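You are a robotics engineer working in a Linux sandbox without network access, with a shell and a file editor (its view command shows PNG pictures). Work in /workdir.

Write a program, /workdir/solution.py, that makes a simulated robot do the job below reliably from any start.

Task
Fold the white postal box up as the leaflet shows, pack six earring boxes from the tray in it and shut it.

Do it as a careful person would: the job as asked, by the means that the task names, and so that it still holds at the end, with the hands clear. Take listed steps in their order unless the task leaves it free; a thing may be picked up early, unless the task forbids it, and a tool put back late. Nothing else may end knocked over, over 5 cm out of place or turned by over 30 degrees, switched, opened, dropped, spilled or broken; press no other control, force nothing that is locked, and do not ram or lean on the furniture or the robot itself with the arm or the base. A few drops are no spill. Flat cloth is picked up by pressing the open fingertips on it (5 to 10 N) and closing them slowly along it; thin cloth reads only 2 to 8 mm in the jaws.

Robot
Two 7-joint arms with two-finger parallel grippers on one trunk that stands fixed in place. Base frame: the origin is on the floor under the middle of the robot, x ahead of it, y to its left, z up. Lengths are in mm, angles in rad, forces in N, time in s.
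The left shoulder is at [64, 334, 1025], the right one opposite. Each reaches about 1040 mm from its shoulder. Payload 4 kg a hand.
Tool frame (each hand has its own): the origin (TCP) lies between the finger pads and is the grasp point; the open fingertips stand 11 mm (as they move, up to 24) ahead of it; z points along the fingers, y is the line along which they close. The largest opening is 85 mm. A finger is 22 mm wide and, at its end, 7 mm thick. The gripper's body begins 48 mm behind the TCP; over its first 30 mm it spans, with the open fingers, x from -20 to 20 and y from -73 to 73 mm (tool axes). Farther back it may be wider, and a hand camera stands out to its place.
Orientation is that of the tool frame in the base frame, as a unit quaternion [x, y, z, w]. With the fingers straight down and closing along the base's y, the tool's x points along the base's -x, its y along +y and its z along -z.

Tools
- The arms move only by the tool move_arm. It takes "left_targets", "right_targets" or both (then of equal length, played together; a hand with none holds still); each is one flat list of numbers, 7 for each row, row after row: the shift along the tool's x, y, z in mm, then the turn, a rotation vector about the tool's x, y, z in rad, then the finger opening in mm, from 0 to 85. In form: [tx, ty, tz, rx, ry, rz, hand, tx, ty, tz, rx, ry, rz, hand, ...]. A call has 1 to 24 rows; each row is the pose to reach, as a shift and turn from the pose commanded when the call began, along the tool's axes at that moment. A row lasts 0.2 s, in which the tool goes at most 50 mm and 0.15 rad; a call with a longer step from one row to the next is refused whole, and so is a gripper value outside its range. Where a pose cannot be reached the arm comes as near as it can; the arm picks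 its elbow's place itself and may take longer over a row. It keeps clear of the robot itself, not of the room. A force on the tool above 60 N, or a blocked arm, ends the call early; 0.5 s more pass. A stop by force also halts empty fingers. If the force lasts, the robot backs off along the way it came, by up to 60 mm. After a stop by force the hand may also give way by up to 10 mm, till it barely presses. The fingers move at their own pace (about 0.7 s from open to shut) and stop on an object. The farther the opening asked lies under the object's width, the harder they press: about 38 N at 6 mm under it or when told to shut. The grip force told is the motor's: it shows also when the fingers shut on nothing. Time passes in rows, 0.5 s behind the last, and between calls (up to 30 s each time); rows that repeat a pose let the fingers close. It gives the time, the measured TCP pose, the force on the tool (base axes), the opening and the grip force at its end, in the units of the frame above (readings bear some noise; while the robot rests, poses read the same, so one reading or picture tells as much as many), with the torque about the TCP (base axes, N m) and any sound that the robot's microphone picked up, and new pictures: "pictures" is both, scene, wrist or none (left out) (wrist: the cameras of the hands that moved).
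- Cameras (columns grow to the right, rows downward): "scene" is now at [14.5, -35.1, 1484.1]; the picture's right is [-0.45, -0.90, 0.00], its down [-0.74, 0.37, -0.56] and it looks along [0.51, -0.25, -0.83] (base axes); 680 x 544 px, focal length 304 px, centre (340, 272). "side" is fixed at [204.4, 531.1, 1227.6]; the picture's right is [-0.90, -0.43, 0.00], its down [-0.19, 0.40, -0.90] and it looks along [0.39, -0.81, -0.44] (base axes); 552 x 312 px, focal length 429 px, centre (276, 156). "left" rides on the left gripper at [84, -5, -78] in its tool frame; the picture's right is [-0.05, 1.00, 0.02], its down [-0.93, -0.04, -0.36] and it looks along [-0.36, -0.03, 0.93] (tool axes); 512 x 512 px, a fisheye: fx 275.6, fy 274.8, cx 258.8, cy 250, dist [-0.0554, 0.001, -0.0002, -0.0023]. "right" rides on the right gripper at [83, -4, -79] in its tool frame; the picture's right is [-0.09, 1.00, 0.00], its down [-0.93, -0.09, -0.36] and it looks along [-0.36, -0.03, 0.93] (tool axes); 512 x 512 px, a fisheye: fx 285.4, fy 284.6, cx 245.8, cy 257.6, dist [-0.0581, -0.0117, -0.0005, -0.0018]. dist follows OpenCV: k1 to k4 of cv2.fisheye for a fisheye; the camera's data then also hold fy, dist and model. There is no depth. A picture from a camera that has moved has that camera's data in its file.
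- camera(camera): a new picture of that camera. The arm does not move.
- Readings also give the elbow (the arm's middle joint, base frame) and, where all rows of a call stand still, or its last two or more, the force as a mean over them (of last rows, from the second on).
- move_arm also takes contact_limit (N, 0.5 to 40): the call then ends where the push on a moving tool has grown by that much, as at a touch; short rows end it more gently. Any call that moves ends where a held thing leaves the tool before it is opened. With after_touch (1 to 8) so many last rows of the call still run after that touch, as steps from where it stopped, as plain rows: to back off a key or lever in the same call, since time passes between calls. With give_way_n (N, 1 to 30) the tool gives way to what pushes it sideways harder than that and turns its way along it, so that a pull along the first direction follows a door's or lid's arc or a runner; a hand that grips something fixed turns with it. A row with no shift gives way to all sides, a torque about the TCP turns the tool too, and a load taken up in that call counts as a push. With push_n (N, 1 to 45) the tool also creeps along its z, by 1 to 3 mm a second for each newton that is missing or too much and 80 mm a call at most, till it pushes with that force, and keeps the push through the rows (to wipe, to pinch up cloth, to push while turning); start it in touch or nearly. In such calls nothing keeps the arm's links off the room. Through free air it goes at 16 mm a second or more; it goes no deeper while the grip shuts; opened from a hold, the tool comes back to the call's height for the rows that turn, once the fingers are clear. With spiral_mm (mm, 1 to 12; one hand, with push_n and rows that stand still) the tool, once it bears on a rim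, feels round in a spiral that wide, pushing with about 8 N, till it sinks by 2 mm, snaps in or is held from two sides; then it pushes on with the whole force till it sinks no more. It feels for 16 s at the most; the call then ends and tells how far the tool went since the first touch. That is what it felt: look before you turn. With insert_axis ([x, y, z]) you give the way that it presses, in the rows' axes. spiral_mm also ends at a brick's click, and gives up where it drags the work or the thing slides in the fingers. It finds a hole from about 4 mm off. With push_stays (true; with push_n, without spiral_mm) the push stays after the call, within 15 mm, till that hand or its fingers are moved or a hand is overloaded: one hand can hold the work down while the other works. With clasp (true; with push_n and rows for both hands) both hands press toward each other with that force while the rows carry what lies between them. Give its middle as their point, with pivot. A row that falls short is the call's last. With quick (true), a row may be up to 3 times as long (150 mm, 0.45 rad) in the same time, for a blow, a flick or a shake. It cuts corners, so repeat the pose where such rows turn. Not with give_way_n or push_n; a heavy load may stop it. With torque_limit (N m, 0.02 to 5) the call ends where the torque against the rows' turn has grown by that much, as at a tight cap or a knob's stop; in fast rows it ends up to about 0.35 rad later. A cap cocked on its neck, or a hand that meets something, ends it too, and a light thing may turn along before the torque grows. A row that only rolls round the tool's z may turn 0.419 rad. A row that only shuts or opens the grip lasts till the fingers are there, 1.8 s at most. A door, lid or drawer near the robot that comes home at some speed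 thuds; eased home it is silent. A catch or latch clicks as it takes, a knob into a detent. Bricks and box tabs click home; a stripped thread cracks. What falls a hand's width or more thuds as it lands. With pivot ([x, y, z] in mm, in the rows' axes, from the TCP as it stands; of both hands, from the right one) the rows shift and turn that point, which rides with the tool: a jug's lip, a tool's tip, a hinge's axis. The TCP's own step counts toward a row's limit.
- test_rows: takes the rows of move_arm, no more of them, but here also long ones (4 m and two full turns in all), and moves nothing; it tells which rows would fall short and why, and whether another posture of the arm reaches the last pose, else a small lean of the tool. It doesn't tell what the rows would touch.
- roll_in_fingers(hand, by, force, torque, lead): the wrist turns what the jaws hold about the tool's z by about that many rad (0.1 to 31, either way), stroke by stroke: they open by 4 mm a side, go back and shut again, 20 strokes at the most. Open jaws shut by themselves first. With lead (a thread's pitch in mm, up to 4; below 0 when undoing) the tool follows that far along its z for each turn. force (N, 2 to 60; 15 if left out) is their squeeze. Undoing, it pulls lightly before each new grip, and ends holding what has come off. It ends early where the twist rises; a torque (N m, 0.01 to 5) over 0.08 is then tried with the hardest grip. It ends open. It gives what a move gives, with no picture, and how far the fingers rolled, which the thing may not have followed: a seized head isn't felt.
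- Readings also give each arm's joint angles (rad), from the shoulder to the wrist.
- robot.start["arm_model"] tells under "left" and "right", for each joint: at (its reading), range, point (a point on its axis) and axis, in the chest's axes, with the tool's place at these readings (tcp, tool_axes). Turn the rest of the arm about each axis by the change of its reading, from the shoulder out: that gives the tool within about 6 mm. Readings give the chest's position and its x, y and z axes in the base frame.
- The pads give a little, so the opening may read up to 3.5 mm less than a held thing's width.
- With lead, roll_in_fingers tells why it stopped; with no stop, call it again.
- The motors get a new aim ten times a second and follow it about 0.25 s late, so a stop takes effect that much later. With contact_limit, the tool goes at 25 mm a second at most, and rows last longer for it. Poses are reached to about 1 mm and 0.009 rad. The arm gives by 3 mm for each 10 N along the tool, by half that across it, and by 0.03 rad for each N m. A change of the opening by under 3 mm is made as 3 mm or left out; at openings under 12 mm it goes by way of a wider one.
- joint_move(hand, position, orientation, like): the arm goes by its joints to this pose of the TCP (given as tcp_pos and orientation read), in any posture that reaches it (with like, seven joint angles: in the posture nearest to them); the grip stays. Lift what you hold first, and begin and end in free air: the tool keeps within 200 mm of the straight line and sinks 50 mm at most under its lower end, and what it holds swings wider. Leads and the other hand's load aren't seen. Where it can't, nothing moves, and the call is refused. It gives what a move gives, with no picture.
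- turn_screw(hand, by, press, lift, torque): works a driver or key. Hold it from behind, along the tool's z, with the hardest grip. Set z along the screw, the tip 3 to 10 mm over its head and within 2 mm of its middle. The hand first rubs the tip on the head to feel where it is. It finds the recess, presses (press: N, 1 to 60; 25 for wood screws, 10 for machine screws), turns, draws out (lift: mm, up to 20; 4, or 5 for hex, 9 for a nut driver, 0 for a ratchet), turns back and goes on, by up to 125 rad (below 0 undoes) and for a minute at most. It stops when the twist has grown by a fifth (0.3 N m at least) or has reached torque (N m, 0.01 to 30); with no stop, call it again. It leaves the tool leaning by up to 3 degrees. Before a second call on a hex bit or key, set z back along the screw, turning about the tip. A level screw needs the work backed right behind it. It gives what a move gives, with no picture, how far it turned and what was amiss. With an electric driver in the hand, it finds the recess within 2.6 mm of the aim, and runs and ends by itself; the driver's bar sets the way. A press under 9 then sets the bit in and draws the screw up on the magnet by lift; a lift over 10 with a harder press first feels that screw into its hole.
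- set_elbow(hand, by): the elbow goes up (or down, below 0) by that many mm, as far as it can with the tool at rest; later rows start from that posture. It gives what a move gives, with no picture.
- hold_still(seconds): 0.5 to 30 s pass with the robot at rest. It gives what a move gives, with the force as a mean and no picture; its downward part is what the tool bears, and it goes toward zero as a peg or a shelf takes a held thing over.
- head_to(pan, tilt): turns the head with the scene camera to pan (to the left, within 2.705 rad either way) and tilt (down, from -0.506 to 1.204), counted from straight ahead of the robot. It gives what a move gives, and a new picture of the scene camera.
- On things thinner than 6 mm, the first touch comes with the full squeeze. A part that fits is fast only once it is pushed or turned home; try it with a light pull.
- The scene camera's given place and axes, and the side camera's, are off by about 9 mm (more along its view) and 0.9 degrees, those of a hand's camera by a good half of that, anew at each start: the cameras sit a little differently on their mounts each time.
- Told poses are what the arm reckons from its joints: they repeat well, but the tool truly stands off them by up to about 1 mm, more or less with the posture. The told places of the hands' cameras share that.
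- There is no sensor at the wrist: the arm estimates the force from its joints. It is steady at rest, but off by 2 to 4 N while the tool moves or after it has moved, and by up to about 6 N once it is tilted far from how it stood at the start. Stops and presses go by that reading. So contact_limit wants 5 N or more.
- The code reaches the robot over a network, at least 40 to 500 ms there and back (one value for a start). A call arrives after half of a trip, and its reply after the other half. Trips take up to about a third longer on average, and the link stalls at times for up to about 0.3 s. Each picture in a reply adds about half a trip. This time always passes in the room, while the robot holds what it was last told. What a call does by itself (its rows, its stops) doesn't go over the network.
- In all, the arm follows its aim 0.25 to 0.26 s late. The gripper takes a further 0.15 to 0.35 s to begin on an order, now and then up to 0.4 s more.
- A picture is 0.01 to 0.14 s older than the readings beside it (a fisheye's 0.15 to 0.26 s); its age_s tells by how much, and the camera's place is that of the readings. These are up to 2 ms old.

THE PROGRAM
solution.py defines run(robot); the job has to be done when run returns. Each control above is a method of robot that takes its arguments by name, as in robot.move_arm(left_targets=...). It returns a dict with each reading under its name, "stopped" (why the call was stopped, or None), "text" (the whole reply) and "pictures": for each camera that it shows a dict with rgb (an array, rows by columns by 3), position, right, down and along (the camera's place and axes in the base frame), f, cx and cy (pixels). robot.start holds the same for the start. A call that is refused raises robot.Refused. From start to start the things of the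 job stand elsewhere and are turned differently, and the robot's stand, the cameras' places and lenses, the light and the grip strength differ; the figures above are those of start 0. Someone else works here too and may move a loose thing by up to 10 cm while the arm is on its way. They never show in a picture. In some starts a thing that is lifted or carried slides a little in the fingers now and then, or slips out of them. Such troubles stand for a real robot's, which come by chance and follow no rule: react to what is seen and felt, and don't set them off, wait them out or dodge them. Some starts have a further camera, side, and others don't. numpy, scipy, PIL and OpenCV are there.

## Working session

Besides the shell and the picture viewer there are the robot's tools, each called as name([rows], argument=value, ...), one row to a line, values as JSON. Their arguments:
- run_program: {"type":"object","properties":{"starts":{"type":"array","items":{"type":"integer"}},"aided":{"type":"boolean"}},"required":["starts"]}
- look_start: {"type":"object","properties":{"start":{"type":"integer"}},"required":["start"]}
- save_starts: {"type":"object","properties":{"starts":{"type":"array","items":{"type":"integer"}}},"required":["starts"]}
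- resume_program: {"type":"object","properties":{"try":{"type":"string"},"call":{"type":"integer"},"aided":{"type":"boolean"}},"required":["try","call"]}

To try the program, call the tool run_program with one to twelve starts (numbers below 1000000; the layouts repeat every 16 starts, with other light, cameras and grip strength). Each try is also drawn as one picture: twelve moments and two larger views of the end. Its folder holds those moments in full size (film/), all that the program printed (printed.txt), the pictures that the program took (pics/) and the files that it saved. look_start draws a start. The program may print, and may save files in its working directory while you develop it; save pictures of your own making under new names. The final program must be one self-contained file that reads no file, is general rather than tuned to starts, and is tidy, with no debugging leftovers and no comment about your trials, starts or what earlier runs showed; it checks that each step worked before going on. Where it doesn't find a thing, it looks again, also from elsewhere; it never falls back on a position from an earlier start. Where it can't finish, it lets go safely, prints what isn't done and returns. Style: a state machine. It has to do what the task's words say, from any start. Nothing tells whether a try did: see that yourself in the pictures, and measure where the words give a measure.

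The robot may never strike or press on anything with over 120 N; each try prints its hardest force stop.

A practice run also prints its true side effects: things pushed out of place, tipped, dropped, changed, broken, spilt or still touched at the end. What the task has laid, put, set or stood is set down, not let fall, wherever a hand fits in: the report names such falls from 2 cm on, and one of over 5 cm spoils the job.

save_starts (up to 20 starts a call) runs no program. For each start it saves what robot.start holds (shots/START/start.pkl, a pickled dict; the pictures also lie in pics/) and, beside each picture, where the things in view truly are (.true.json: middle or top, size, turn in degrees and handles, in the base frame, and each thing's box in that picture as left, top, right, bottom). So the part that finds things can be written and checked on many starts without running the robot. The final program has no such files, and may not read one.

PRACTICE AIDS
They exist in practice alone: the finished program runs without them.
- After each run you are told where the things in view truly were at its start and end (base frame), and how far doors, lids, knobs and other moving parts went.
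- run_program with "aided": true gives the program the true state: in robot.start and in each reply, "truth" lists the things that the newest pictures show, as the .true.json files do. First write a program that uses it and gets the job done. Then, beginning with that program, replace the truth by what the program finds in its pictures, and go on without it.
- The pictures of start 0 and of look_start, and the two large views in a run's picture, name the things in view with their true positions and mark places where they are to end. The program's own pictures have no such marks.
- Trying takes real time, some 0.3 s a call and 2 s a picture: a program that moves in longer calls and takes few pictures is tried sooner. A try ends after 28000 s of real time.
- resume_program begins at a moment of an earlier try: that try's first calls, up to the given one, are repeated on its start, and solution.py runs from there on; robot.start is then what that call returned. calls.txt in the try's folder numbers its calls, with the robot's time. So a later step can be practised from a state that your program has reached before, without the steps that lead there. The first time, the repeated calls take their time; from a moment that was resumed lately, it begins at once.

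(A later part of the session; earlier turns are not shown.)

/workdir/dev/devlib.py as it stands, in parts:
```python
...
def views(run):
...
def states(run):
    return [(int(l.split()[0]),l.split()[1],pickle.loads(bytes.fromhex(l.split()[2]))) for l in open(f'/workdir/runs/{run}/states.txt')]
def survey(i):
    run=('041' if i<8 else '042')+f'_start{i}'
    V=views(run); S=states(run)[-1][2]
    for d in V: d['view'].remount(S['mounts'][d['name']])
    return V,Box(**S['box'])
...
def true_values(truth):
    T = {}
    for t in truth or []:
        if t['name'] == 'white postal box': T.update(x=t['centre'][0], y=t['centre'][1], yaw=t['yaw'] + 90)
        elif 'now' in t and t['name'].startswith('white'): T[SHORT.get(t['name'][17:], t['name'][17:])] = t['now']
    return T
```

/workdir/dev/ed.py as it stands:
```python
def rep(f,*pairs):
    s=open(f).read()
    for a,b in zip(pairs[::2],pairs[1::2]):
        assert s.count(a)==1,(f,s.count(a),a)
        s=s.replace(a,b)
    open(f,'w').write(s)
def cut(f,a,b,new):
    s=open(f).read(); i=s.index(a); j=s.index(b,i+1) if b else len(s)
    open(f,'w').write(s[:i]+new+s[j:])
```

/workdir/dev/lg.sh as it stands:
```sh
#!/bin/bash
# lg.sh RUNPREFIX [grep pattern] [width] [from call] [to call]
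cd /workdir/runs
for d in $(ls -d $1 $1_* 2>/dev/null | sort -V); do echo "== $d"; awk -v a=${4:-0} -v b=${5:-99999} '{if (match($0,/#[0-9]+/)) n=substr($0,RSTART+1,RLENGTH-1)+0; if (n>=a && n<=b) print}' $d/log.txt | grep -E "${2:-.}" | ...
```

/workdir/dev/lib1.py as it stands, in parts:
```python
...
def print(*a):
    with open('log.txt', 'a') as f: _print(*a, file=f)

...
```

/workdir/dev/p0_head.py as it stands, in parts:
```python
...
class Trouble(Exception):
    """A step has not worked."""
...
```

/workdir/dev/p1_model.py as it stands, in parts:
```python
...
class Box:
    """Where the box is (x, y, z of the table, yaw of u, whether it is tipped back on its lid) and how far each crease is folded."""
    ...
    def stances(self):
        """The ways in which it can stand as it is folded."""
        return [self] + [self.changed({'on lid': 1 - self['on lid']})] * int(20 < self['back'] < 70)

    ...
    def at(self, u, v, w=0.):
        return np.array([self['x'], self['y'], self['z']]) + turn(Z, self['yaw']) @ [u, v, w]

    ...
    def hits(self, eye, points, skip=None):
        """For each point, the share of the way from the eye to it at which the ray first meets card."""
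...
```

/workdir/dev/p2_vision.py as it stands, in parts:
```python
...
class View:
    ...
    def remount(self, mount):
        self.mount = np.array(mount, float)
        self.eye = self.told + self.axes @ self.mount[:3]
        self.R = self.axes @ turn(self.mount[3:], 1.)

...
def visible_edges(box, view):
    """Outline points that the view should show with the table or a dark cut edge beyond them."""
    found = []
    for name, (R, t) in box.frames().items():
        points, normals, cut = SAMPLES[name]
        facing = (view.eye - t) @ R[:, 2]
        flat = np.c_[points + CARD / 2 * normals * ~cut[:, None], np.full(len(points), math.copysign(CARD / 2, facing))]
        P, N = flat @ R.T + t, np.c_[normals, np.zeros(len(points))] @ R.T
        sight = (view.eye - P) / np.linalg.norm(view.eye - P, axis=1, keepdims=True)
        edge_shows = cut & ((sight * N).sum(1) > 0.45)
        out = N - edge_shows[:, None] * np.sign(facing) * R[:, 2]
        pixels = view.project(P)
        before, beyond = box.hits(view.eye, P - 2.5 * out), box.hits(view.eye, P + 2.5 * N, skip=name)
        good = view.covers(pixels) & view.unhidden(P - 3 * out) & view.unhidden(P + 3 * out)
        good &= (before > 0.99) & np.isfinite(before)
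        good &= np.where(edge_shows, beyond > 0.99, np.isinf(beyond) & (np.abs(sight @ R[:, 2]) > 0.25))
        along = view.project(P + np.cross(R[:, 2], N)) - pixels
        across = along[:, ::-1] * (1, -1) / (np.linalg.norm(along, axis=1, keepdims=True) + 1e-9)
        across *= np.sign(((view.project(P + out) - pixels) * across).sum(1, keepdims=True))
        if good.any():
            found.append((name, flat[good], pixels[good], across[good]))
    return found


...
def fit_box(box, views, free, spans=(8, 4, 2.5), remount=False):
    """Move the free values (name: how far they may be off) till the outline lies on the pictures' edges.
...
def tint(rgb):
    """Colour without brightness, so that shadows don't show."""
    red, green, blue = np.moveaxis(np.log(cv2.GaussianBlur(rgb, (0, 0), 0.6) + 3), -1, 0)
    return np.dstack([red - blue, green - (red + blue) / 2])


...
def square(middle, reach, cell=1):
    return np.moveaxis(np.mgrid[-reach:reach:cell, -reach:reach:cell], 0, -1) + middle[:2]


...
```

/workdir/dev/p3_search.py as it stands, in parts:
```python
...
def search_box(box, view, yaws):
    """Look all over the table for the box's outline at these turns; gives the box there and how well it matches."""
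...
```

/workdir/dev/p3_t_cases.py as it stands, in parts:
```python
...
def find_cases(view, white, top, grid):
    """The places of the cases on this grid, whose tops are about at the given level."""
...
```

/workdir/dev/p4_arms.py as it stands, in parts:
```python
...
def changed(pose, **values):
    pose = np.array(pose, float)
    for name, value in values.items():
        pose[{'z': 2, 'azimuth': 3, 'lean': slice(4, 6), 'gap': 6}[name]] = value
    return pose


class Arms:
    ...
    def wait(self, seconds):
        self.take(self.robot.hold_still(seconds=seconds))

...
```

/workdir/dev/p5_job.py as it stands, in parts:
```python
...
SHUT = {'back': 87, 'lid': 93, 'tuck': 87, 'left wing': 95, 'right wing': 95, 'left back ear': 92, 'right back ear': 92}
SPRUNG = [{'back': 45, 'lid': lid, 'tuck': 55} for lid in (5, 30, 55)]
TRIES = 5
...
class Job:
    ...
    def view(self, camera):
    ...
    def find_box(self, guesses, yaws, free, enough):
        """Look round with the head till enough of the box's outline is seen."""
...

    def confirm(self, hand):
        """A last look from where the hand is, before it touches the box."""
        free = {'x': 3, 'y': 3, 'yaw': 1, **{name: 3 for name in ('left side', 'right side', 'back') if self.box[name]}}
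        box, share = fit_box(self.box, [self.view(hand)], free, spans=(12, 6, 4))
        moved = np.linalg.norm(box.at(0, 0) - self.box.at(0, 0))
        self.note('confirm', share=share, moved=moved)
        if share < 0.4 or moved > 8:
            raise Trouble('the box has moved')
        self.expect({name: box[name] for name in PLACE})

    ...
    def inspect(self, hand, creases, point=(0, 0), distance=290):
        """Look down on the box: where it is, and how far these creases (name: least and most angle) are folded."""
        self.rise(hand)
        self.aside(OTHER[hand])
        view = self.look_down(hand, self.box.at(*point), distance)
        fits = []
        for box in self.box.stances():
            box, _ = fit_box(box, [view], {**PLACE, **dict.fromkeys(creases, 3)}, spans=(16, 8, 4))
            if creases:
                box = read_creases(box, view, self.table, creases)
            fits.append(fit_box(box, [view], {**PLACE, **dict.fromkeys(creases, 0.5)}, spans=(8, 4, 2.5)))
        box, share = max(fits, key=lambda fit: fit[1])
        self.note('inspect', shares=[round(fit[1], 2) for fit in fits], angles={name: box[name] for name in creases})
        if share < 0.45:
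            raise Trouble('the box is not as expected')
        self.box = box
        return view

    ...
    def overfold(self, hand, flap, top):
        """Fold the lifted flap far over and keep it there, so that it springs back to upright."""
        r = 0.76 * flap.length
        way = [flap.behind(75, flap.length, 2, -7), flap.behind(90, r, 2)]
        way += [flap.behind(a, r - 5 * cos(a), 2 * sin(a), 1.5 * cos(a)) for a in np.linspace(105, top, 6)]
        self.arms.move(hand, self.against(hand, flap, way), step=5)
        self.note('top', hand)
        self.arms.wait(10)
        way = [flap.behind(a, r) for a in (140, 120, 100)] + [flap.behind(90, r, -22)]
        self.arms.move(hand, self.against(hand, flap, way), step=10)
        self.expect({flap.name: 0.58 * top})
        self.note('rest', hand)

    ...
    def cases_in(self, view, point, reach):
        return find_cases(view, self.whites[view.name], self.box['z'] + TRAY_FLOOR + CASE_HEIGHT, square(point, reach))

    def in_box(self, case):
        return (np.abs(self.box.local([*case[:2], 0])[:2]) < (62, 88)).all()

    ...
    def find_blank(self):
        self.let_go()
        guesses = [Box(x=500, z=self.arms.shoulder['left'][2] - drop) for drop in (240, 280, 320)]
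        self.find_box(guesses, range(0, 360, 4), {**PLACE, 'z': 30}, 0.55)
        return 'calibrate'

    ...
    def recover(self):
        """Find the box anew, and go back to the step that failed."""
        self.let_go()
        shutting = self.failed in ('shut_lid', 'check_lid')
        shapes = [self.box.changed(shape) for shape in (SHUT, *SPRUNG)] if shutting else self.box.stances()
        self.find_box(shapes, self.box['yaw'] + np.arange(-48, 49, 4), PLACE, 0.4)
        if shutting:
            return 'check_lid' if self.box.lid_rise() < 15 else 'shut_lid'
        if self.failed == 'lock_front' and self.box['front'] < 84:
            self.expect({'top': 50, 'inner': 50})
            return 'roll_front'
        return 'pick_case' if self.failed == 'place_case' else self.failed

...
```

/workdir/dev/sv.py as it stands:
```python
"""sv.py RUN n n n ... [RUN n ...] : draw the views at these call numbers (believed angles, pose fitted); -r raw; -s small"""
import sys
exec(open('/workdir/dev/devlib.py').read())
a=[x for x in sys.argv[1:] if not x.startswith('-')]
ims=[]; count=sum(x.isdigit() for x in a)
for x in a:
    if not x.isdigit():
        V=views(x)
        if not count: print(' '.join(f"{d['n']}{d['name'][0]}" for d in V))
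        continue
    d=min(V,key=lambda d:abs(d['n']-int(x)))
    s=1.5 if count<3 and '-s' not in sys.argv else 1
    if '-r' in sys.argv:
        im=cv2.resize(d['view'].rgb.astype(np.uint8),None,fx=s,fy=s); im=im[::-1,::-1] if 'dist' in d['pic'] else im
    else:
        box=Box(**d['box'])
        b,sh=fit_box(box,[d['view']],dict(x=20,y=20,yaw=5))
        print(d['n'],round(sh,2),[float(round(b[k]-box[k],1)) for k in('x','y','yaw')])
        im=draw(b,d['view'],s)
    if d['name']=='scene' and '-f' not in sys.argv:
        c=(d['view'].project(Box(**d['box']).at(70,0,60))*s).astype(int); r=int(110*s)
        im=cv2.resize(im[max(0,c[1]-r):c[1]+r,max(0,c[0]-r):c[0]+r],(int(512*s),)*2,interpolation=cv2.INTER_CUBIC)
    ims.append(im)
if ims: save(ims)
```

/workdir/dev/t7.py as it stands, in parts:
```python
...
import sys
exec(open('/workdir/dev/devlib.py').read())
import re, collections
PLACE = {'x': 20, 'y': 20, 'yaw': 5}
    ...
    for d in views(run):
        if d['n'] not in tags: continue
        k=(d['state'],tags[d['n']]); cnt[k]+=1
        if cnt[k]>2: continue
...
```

```bash
cd /workdir/dev; python3 - <<'EOF'
from ed import *
rep('t7.py',"        if d['n'] not in tags: continue\n","""        if d['n'] not in tags or not re.search(os.environ.get('S','.'),d['state']+tags[d['n']]): continue
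        K=float(os.environ.get('K',0)); V=d['view']
        V.light=(V.light*np.exp(-K*np.linalg.norm(tint(V.rgb)-W[d['name']],axis=2))).astype(np.float32)
""","    tags={}\n","    tags={}; W=states(run)[-1][2]['whites']\n","import re,","import os, re,")
EOF
(S='pick|tuckins|check|near_wingins' K=1 python3 t7.py 048 -w > /tmp/a &  S='pick|tuckins|check|near_wingins' K=2 python3 t7.py 048 -w >/tmp/b; wait); cat /tmp/a /tmp/b
```

```text
fold_near_wing   inspect  n= 6 share 0.51 0.57 wrong 0.31 u -0.8±0.9 v +0.2±0.7
fold_tuck        inspect  n= 7 share 0.52 0.56 wrong 0.31 u -0.4±0.7 v +0.2±0.6
pick_case        inspect  n=12 share 0.48 0.59 wrong 0.24 u +0.1±0.4 v +0.5±0.6
check_lid        inspect  n= 2 share 0.41 0.48 wrong 0.19 u +0.1±0.4 v +2.5±1.1
fold_near_wing   inspect  n= 6 share 0.52 0.56 wrong 0.31 u -0.8±0.9 v +0.2±0.6
fold_tuck        inspect  n= 7 share 0.53 0.56 wrong 0.31 u -0.5±0.7 v +0.3±0.7
pick_case        inspect  n=12 share 0.49 0.60 wrong 0.25 u +0.1±0.4 v +0.5±0.6
check_lid        inspect  n= 2 share 0.44 0.51 wrong 0.16 u +0.3±0.3 v +2.5±1.0
```

```bash
cd /workdir/dev; ./lg.sh 048_start5 'inspect' 120 290 345; python3 sv.py 048_start5 341 048_start3 545
```

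```text
== 048_start5
#291 inspect shares=[0.24, 0.67] angles={back=36.4 rw=97.9} ERR 1.6,14.6,0.1 || {y=-75 z=733 tip=0}
#320 inspect shares=[0.37, 0.55] angles={back=36.6 lw=101} ERR -0.7,10,0.8 || {y=-74 z=733 tip=0 back=40.3}
#340 inspect shares=[0.51, 0.44] angles={back=36 tuck=57.9} ERR 1.8,-1.6,0.2 || {x=454 y=-73 tip=0 tuck=53.4 lid=3.9 bac
#344 inspect shares=[0.42, 0.06] angles={} ERR 0.9,1.3,-0.4
 at [('pick_case', 1353), ('inspect', 896)]
340 0.47 [-0.9, 2.4, -0.5]
545 0.47 [1.1, -0.2, 0.0]
```

View /tmp/m.png

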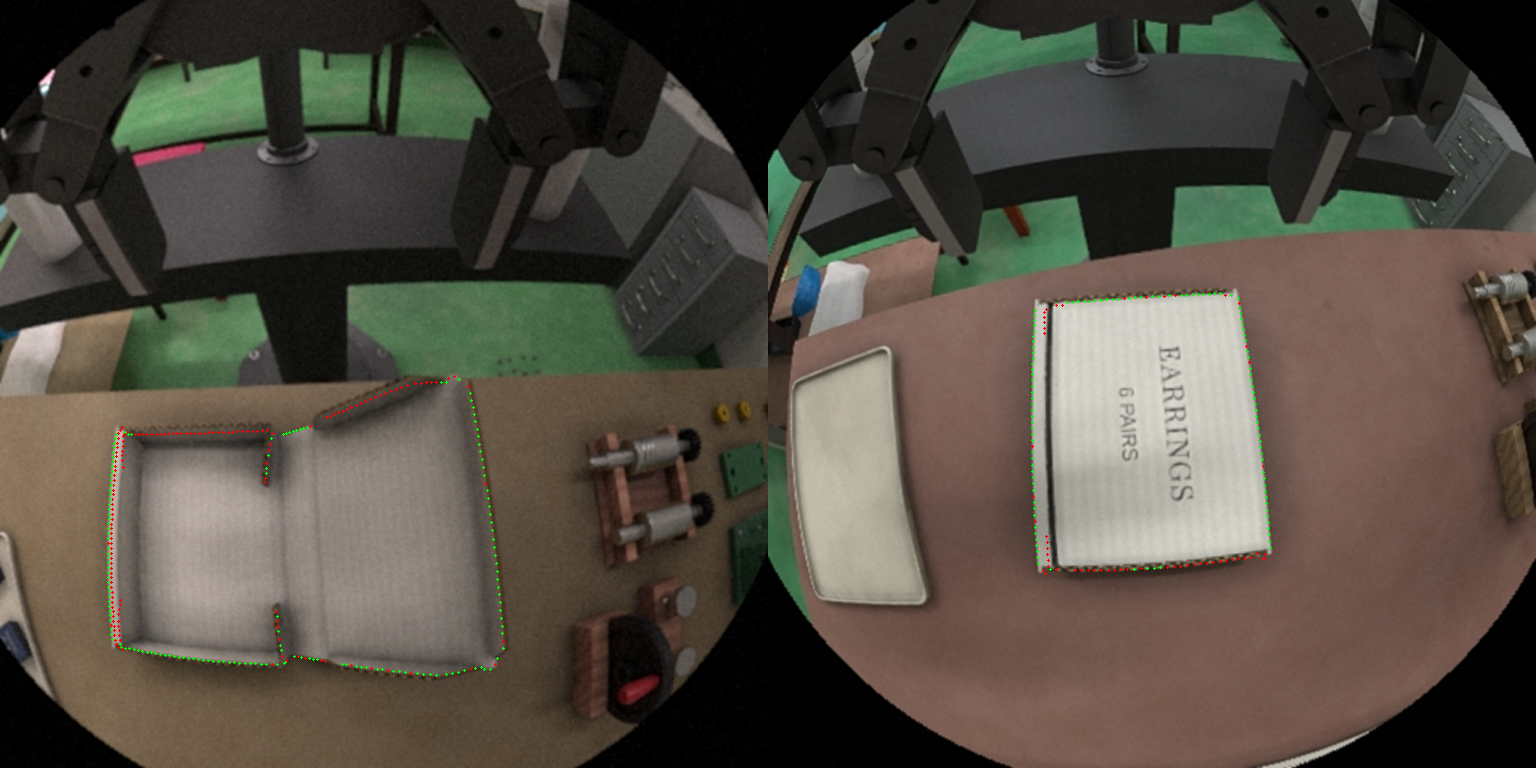

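```bash
cd /workdir/dev; cat > /tmp/e.py <<'EOF'
import sys; sys.path.insert(0,'/workdir/dev')
from ed import *
rep('/workdir/dev/p2_vision.py',"""        before, beyond = box.hits(view.eye, P - 2.5 * out), box.hits(view.eye, P + 2.5 * N, skip=name)
""","""        before = box.hits(view.eye, P - 2.5 * out)
        beyond = box.hits(view.eye, P + np.where(cut, 2.5, 1)[:, None] * N, skip=name)
""")
f='/workdir/dev/p5_job.py'
rep(f,"if share < 0.4 or moved > 8:","if share < self.enough() or moved > 8:",
"if share < 0.45:","if share < self.enough():",
"""    def confirm(self, hand):""",'''    def enough(self):
        """The share of the outline that a hand's camera has to find; less once the head has looked too."""
        return 0.2 if self.failures[self.state] else 0.36

    def confirm(self, hand):''',
"""        self.arms.wait(10)
        self.inspect('right', {'lid': (30, 100)}, (0, -60))
""","""        self.arms.wait(10)
        if self.cases_show():
            raise Trouble('the lid has sprung open')
        self.inspect('right', {'lid': (30, 100)}, (0, -60))
""",
"""        shapes = [self.box.changed(shape) for shape in (SHUT, *SPRUNG)] if shutting else self.box.stances()
        self.find_box(shapes, self.box['yaw'] + np.arange(-48, 49, 4), PLACE, 0.4)
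""","""        shapes = self.box.stances()
        if shutting:
            shapes = [self.box.changed(shape) for shape in (SPRUNG if self.cases_show() else [SHUT])]
        free = {**PLACE, **{name: 4 for name in ('front', 'back', 'lid') if 0 < shapes[0][name] < 80}}
        self.find_box(shapes, self.box['yaw'] + np.arange(-48, 49, 4), free, 0.35)
""",
"""    def in_box(self, case):""","""    def cases_show(self):
        return bool(self.cases_in(self.view('scene'), self.box.at(0, 0), 130))

    def in_box(self, case):""",
"SPRUNG = [{'back': 45, 'lid': lid, 'tuck': 55} for lid in (5, 30, 55)]","SPRUNG = [{'back': back, 'lid': lid, 'tuck': 55} for back, lid in ((40, 5), (50, 25), (52, 45))]",
"{**PLACE, 'z': 30}, 0.55)","{**PLACE, 'z': 30}, 0.5)")
EOF
python3 /tmp/e.py; cat > t8.py <<'EOF'
exec(open('/workdir/dev/devlib.py').read())
PLACE = {'x': 20, 'y': 20, 'yaw': 5}
V=views('048_start6'); S=states('048_start6')[-1][2]
for d in V:
    if d['n'] in (599,602):
        box=Box(**d['box']); v=d['view']
        print(len(find_cases(v,S['whites']['scene'],box['z']+20,square(box.at(0,0),130))), {k:x for k,x in true_values(d['truth']).items() if k in('x','y','yaw','back','lid')})
        b,sc=max((search_box(box.changed({'back':a,'lid':l,'tuck':55}),v,box['yaw']+np.arange(-48,49,4)) for a,l in ((40,5),(50,25),(52,45))),key=lambda f:f[1])
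        b,sh=fit_box(b,[v],{**PLACE,'back':4,'lid':4},spans=(5,3,2.5))
        print(sc,sh,[round(float(b[k]),1) for k in('x','y','yaw','back','lid')])
out=[]
for i in range(16):
    V,box=survey(i); v=V[0]['view']; v.remount(np.zeros(6))
    b,sc=search_box(box,v,[box['yaw']])
    out.append(fit_box(b,[v],{**PLACE,'z':30},spans=(5,3,2.5))[1])
print(np.array(out))
EOF
python3 t8.py; ./build.py --maxt 5
```

```text
6 {'x': 442.0, 'y': -95.0, 'yaw': 89.0}
0.6808943152427673 0.6014723216871813 [443.2, -95.0, 88.2, 50.7, 44.8]
6 {'x': 442.0, 'y': -95.0, 'yaw': 89.0}
0.7049347162246704 0.6996995700843273 [444.3, -96.5, 88.1, 50.9, 44.5]
[0.92 0.87 0.86 0.91 0.95 0.9  0.91 0.86 0.93 0.93 0.94 0.85 0.93 0.85 0.92 0.91]
```

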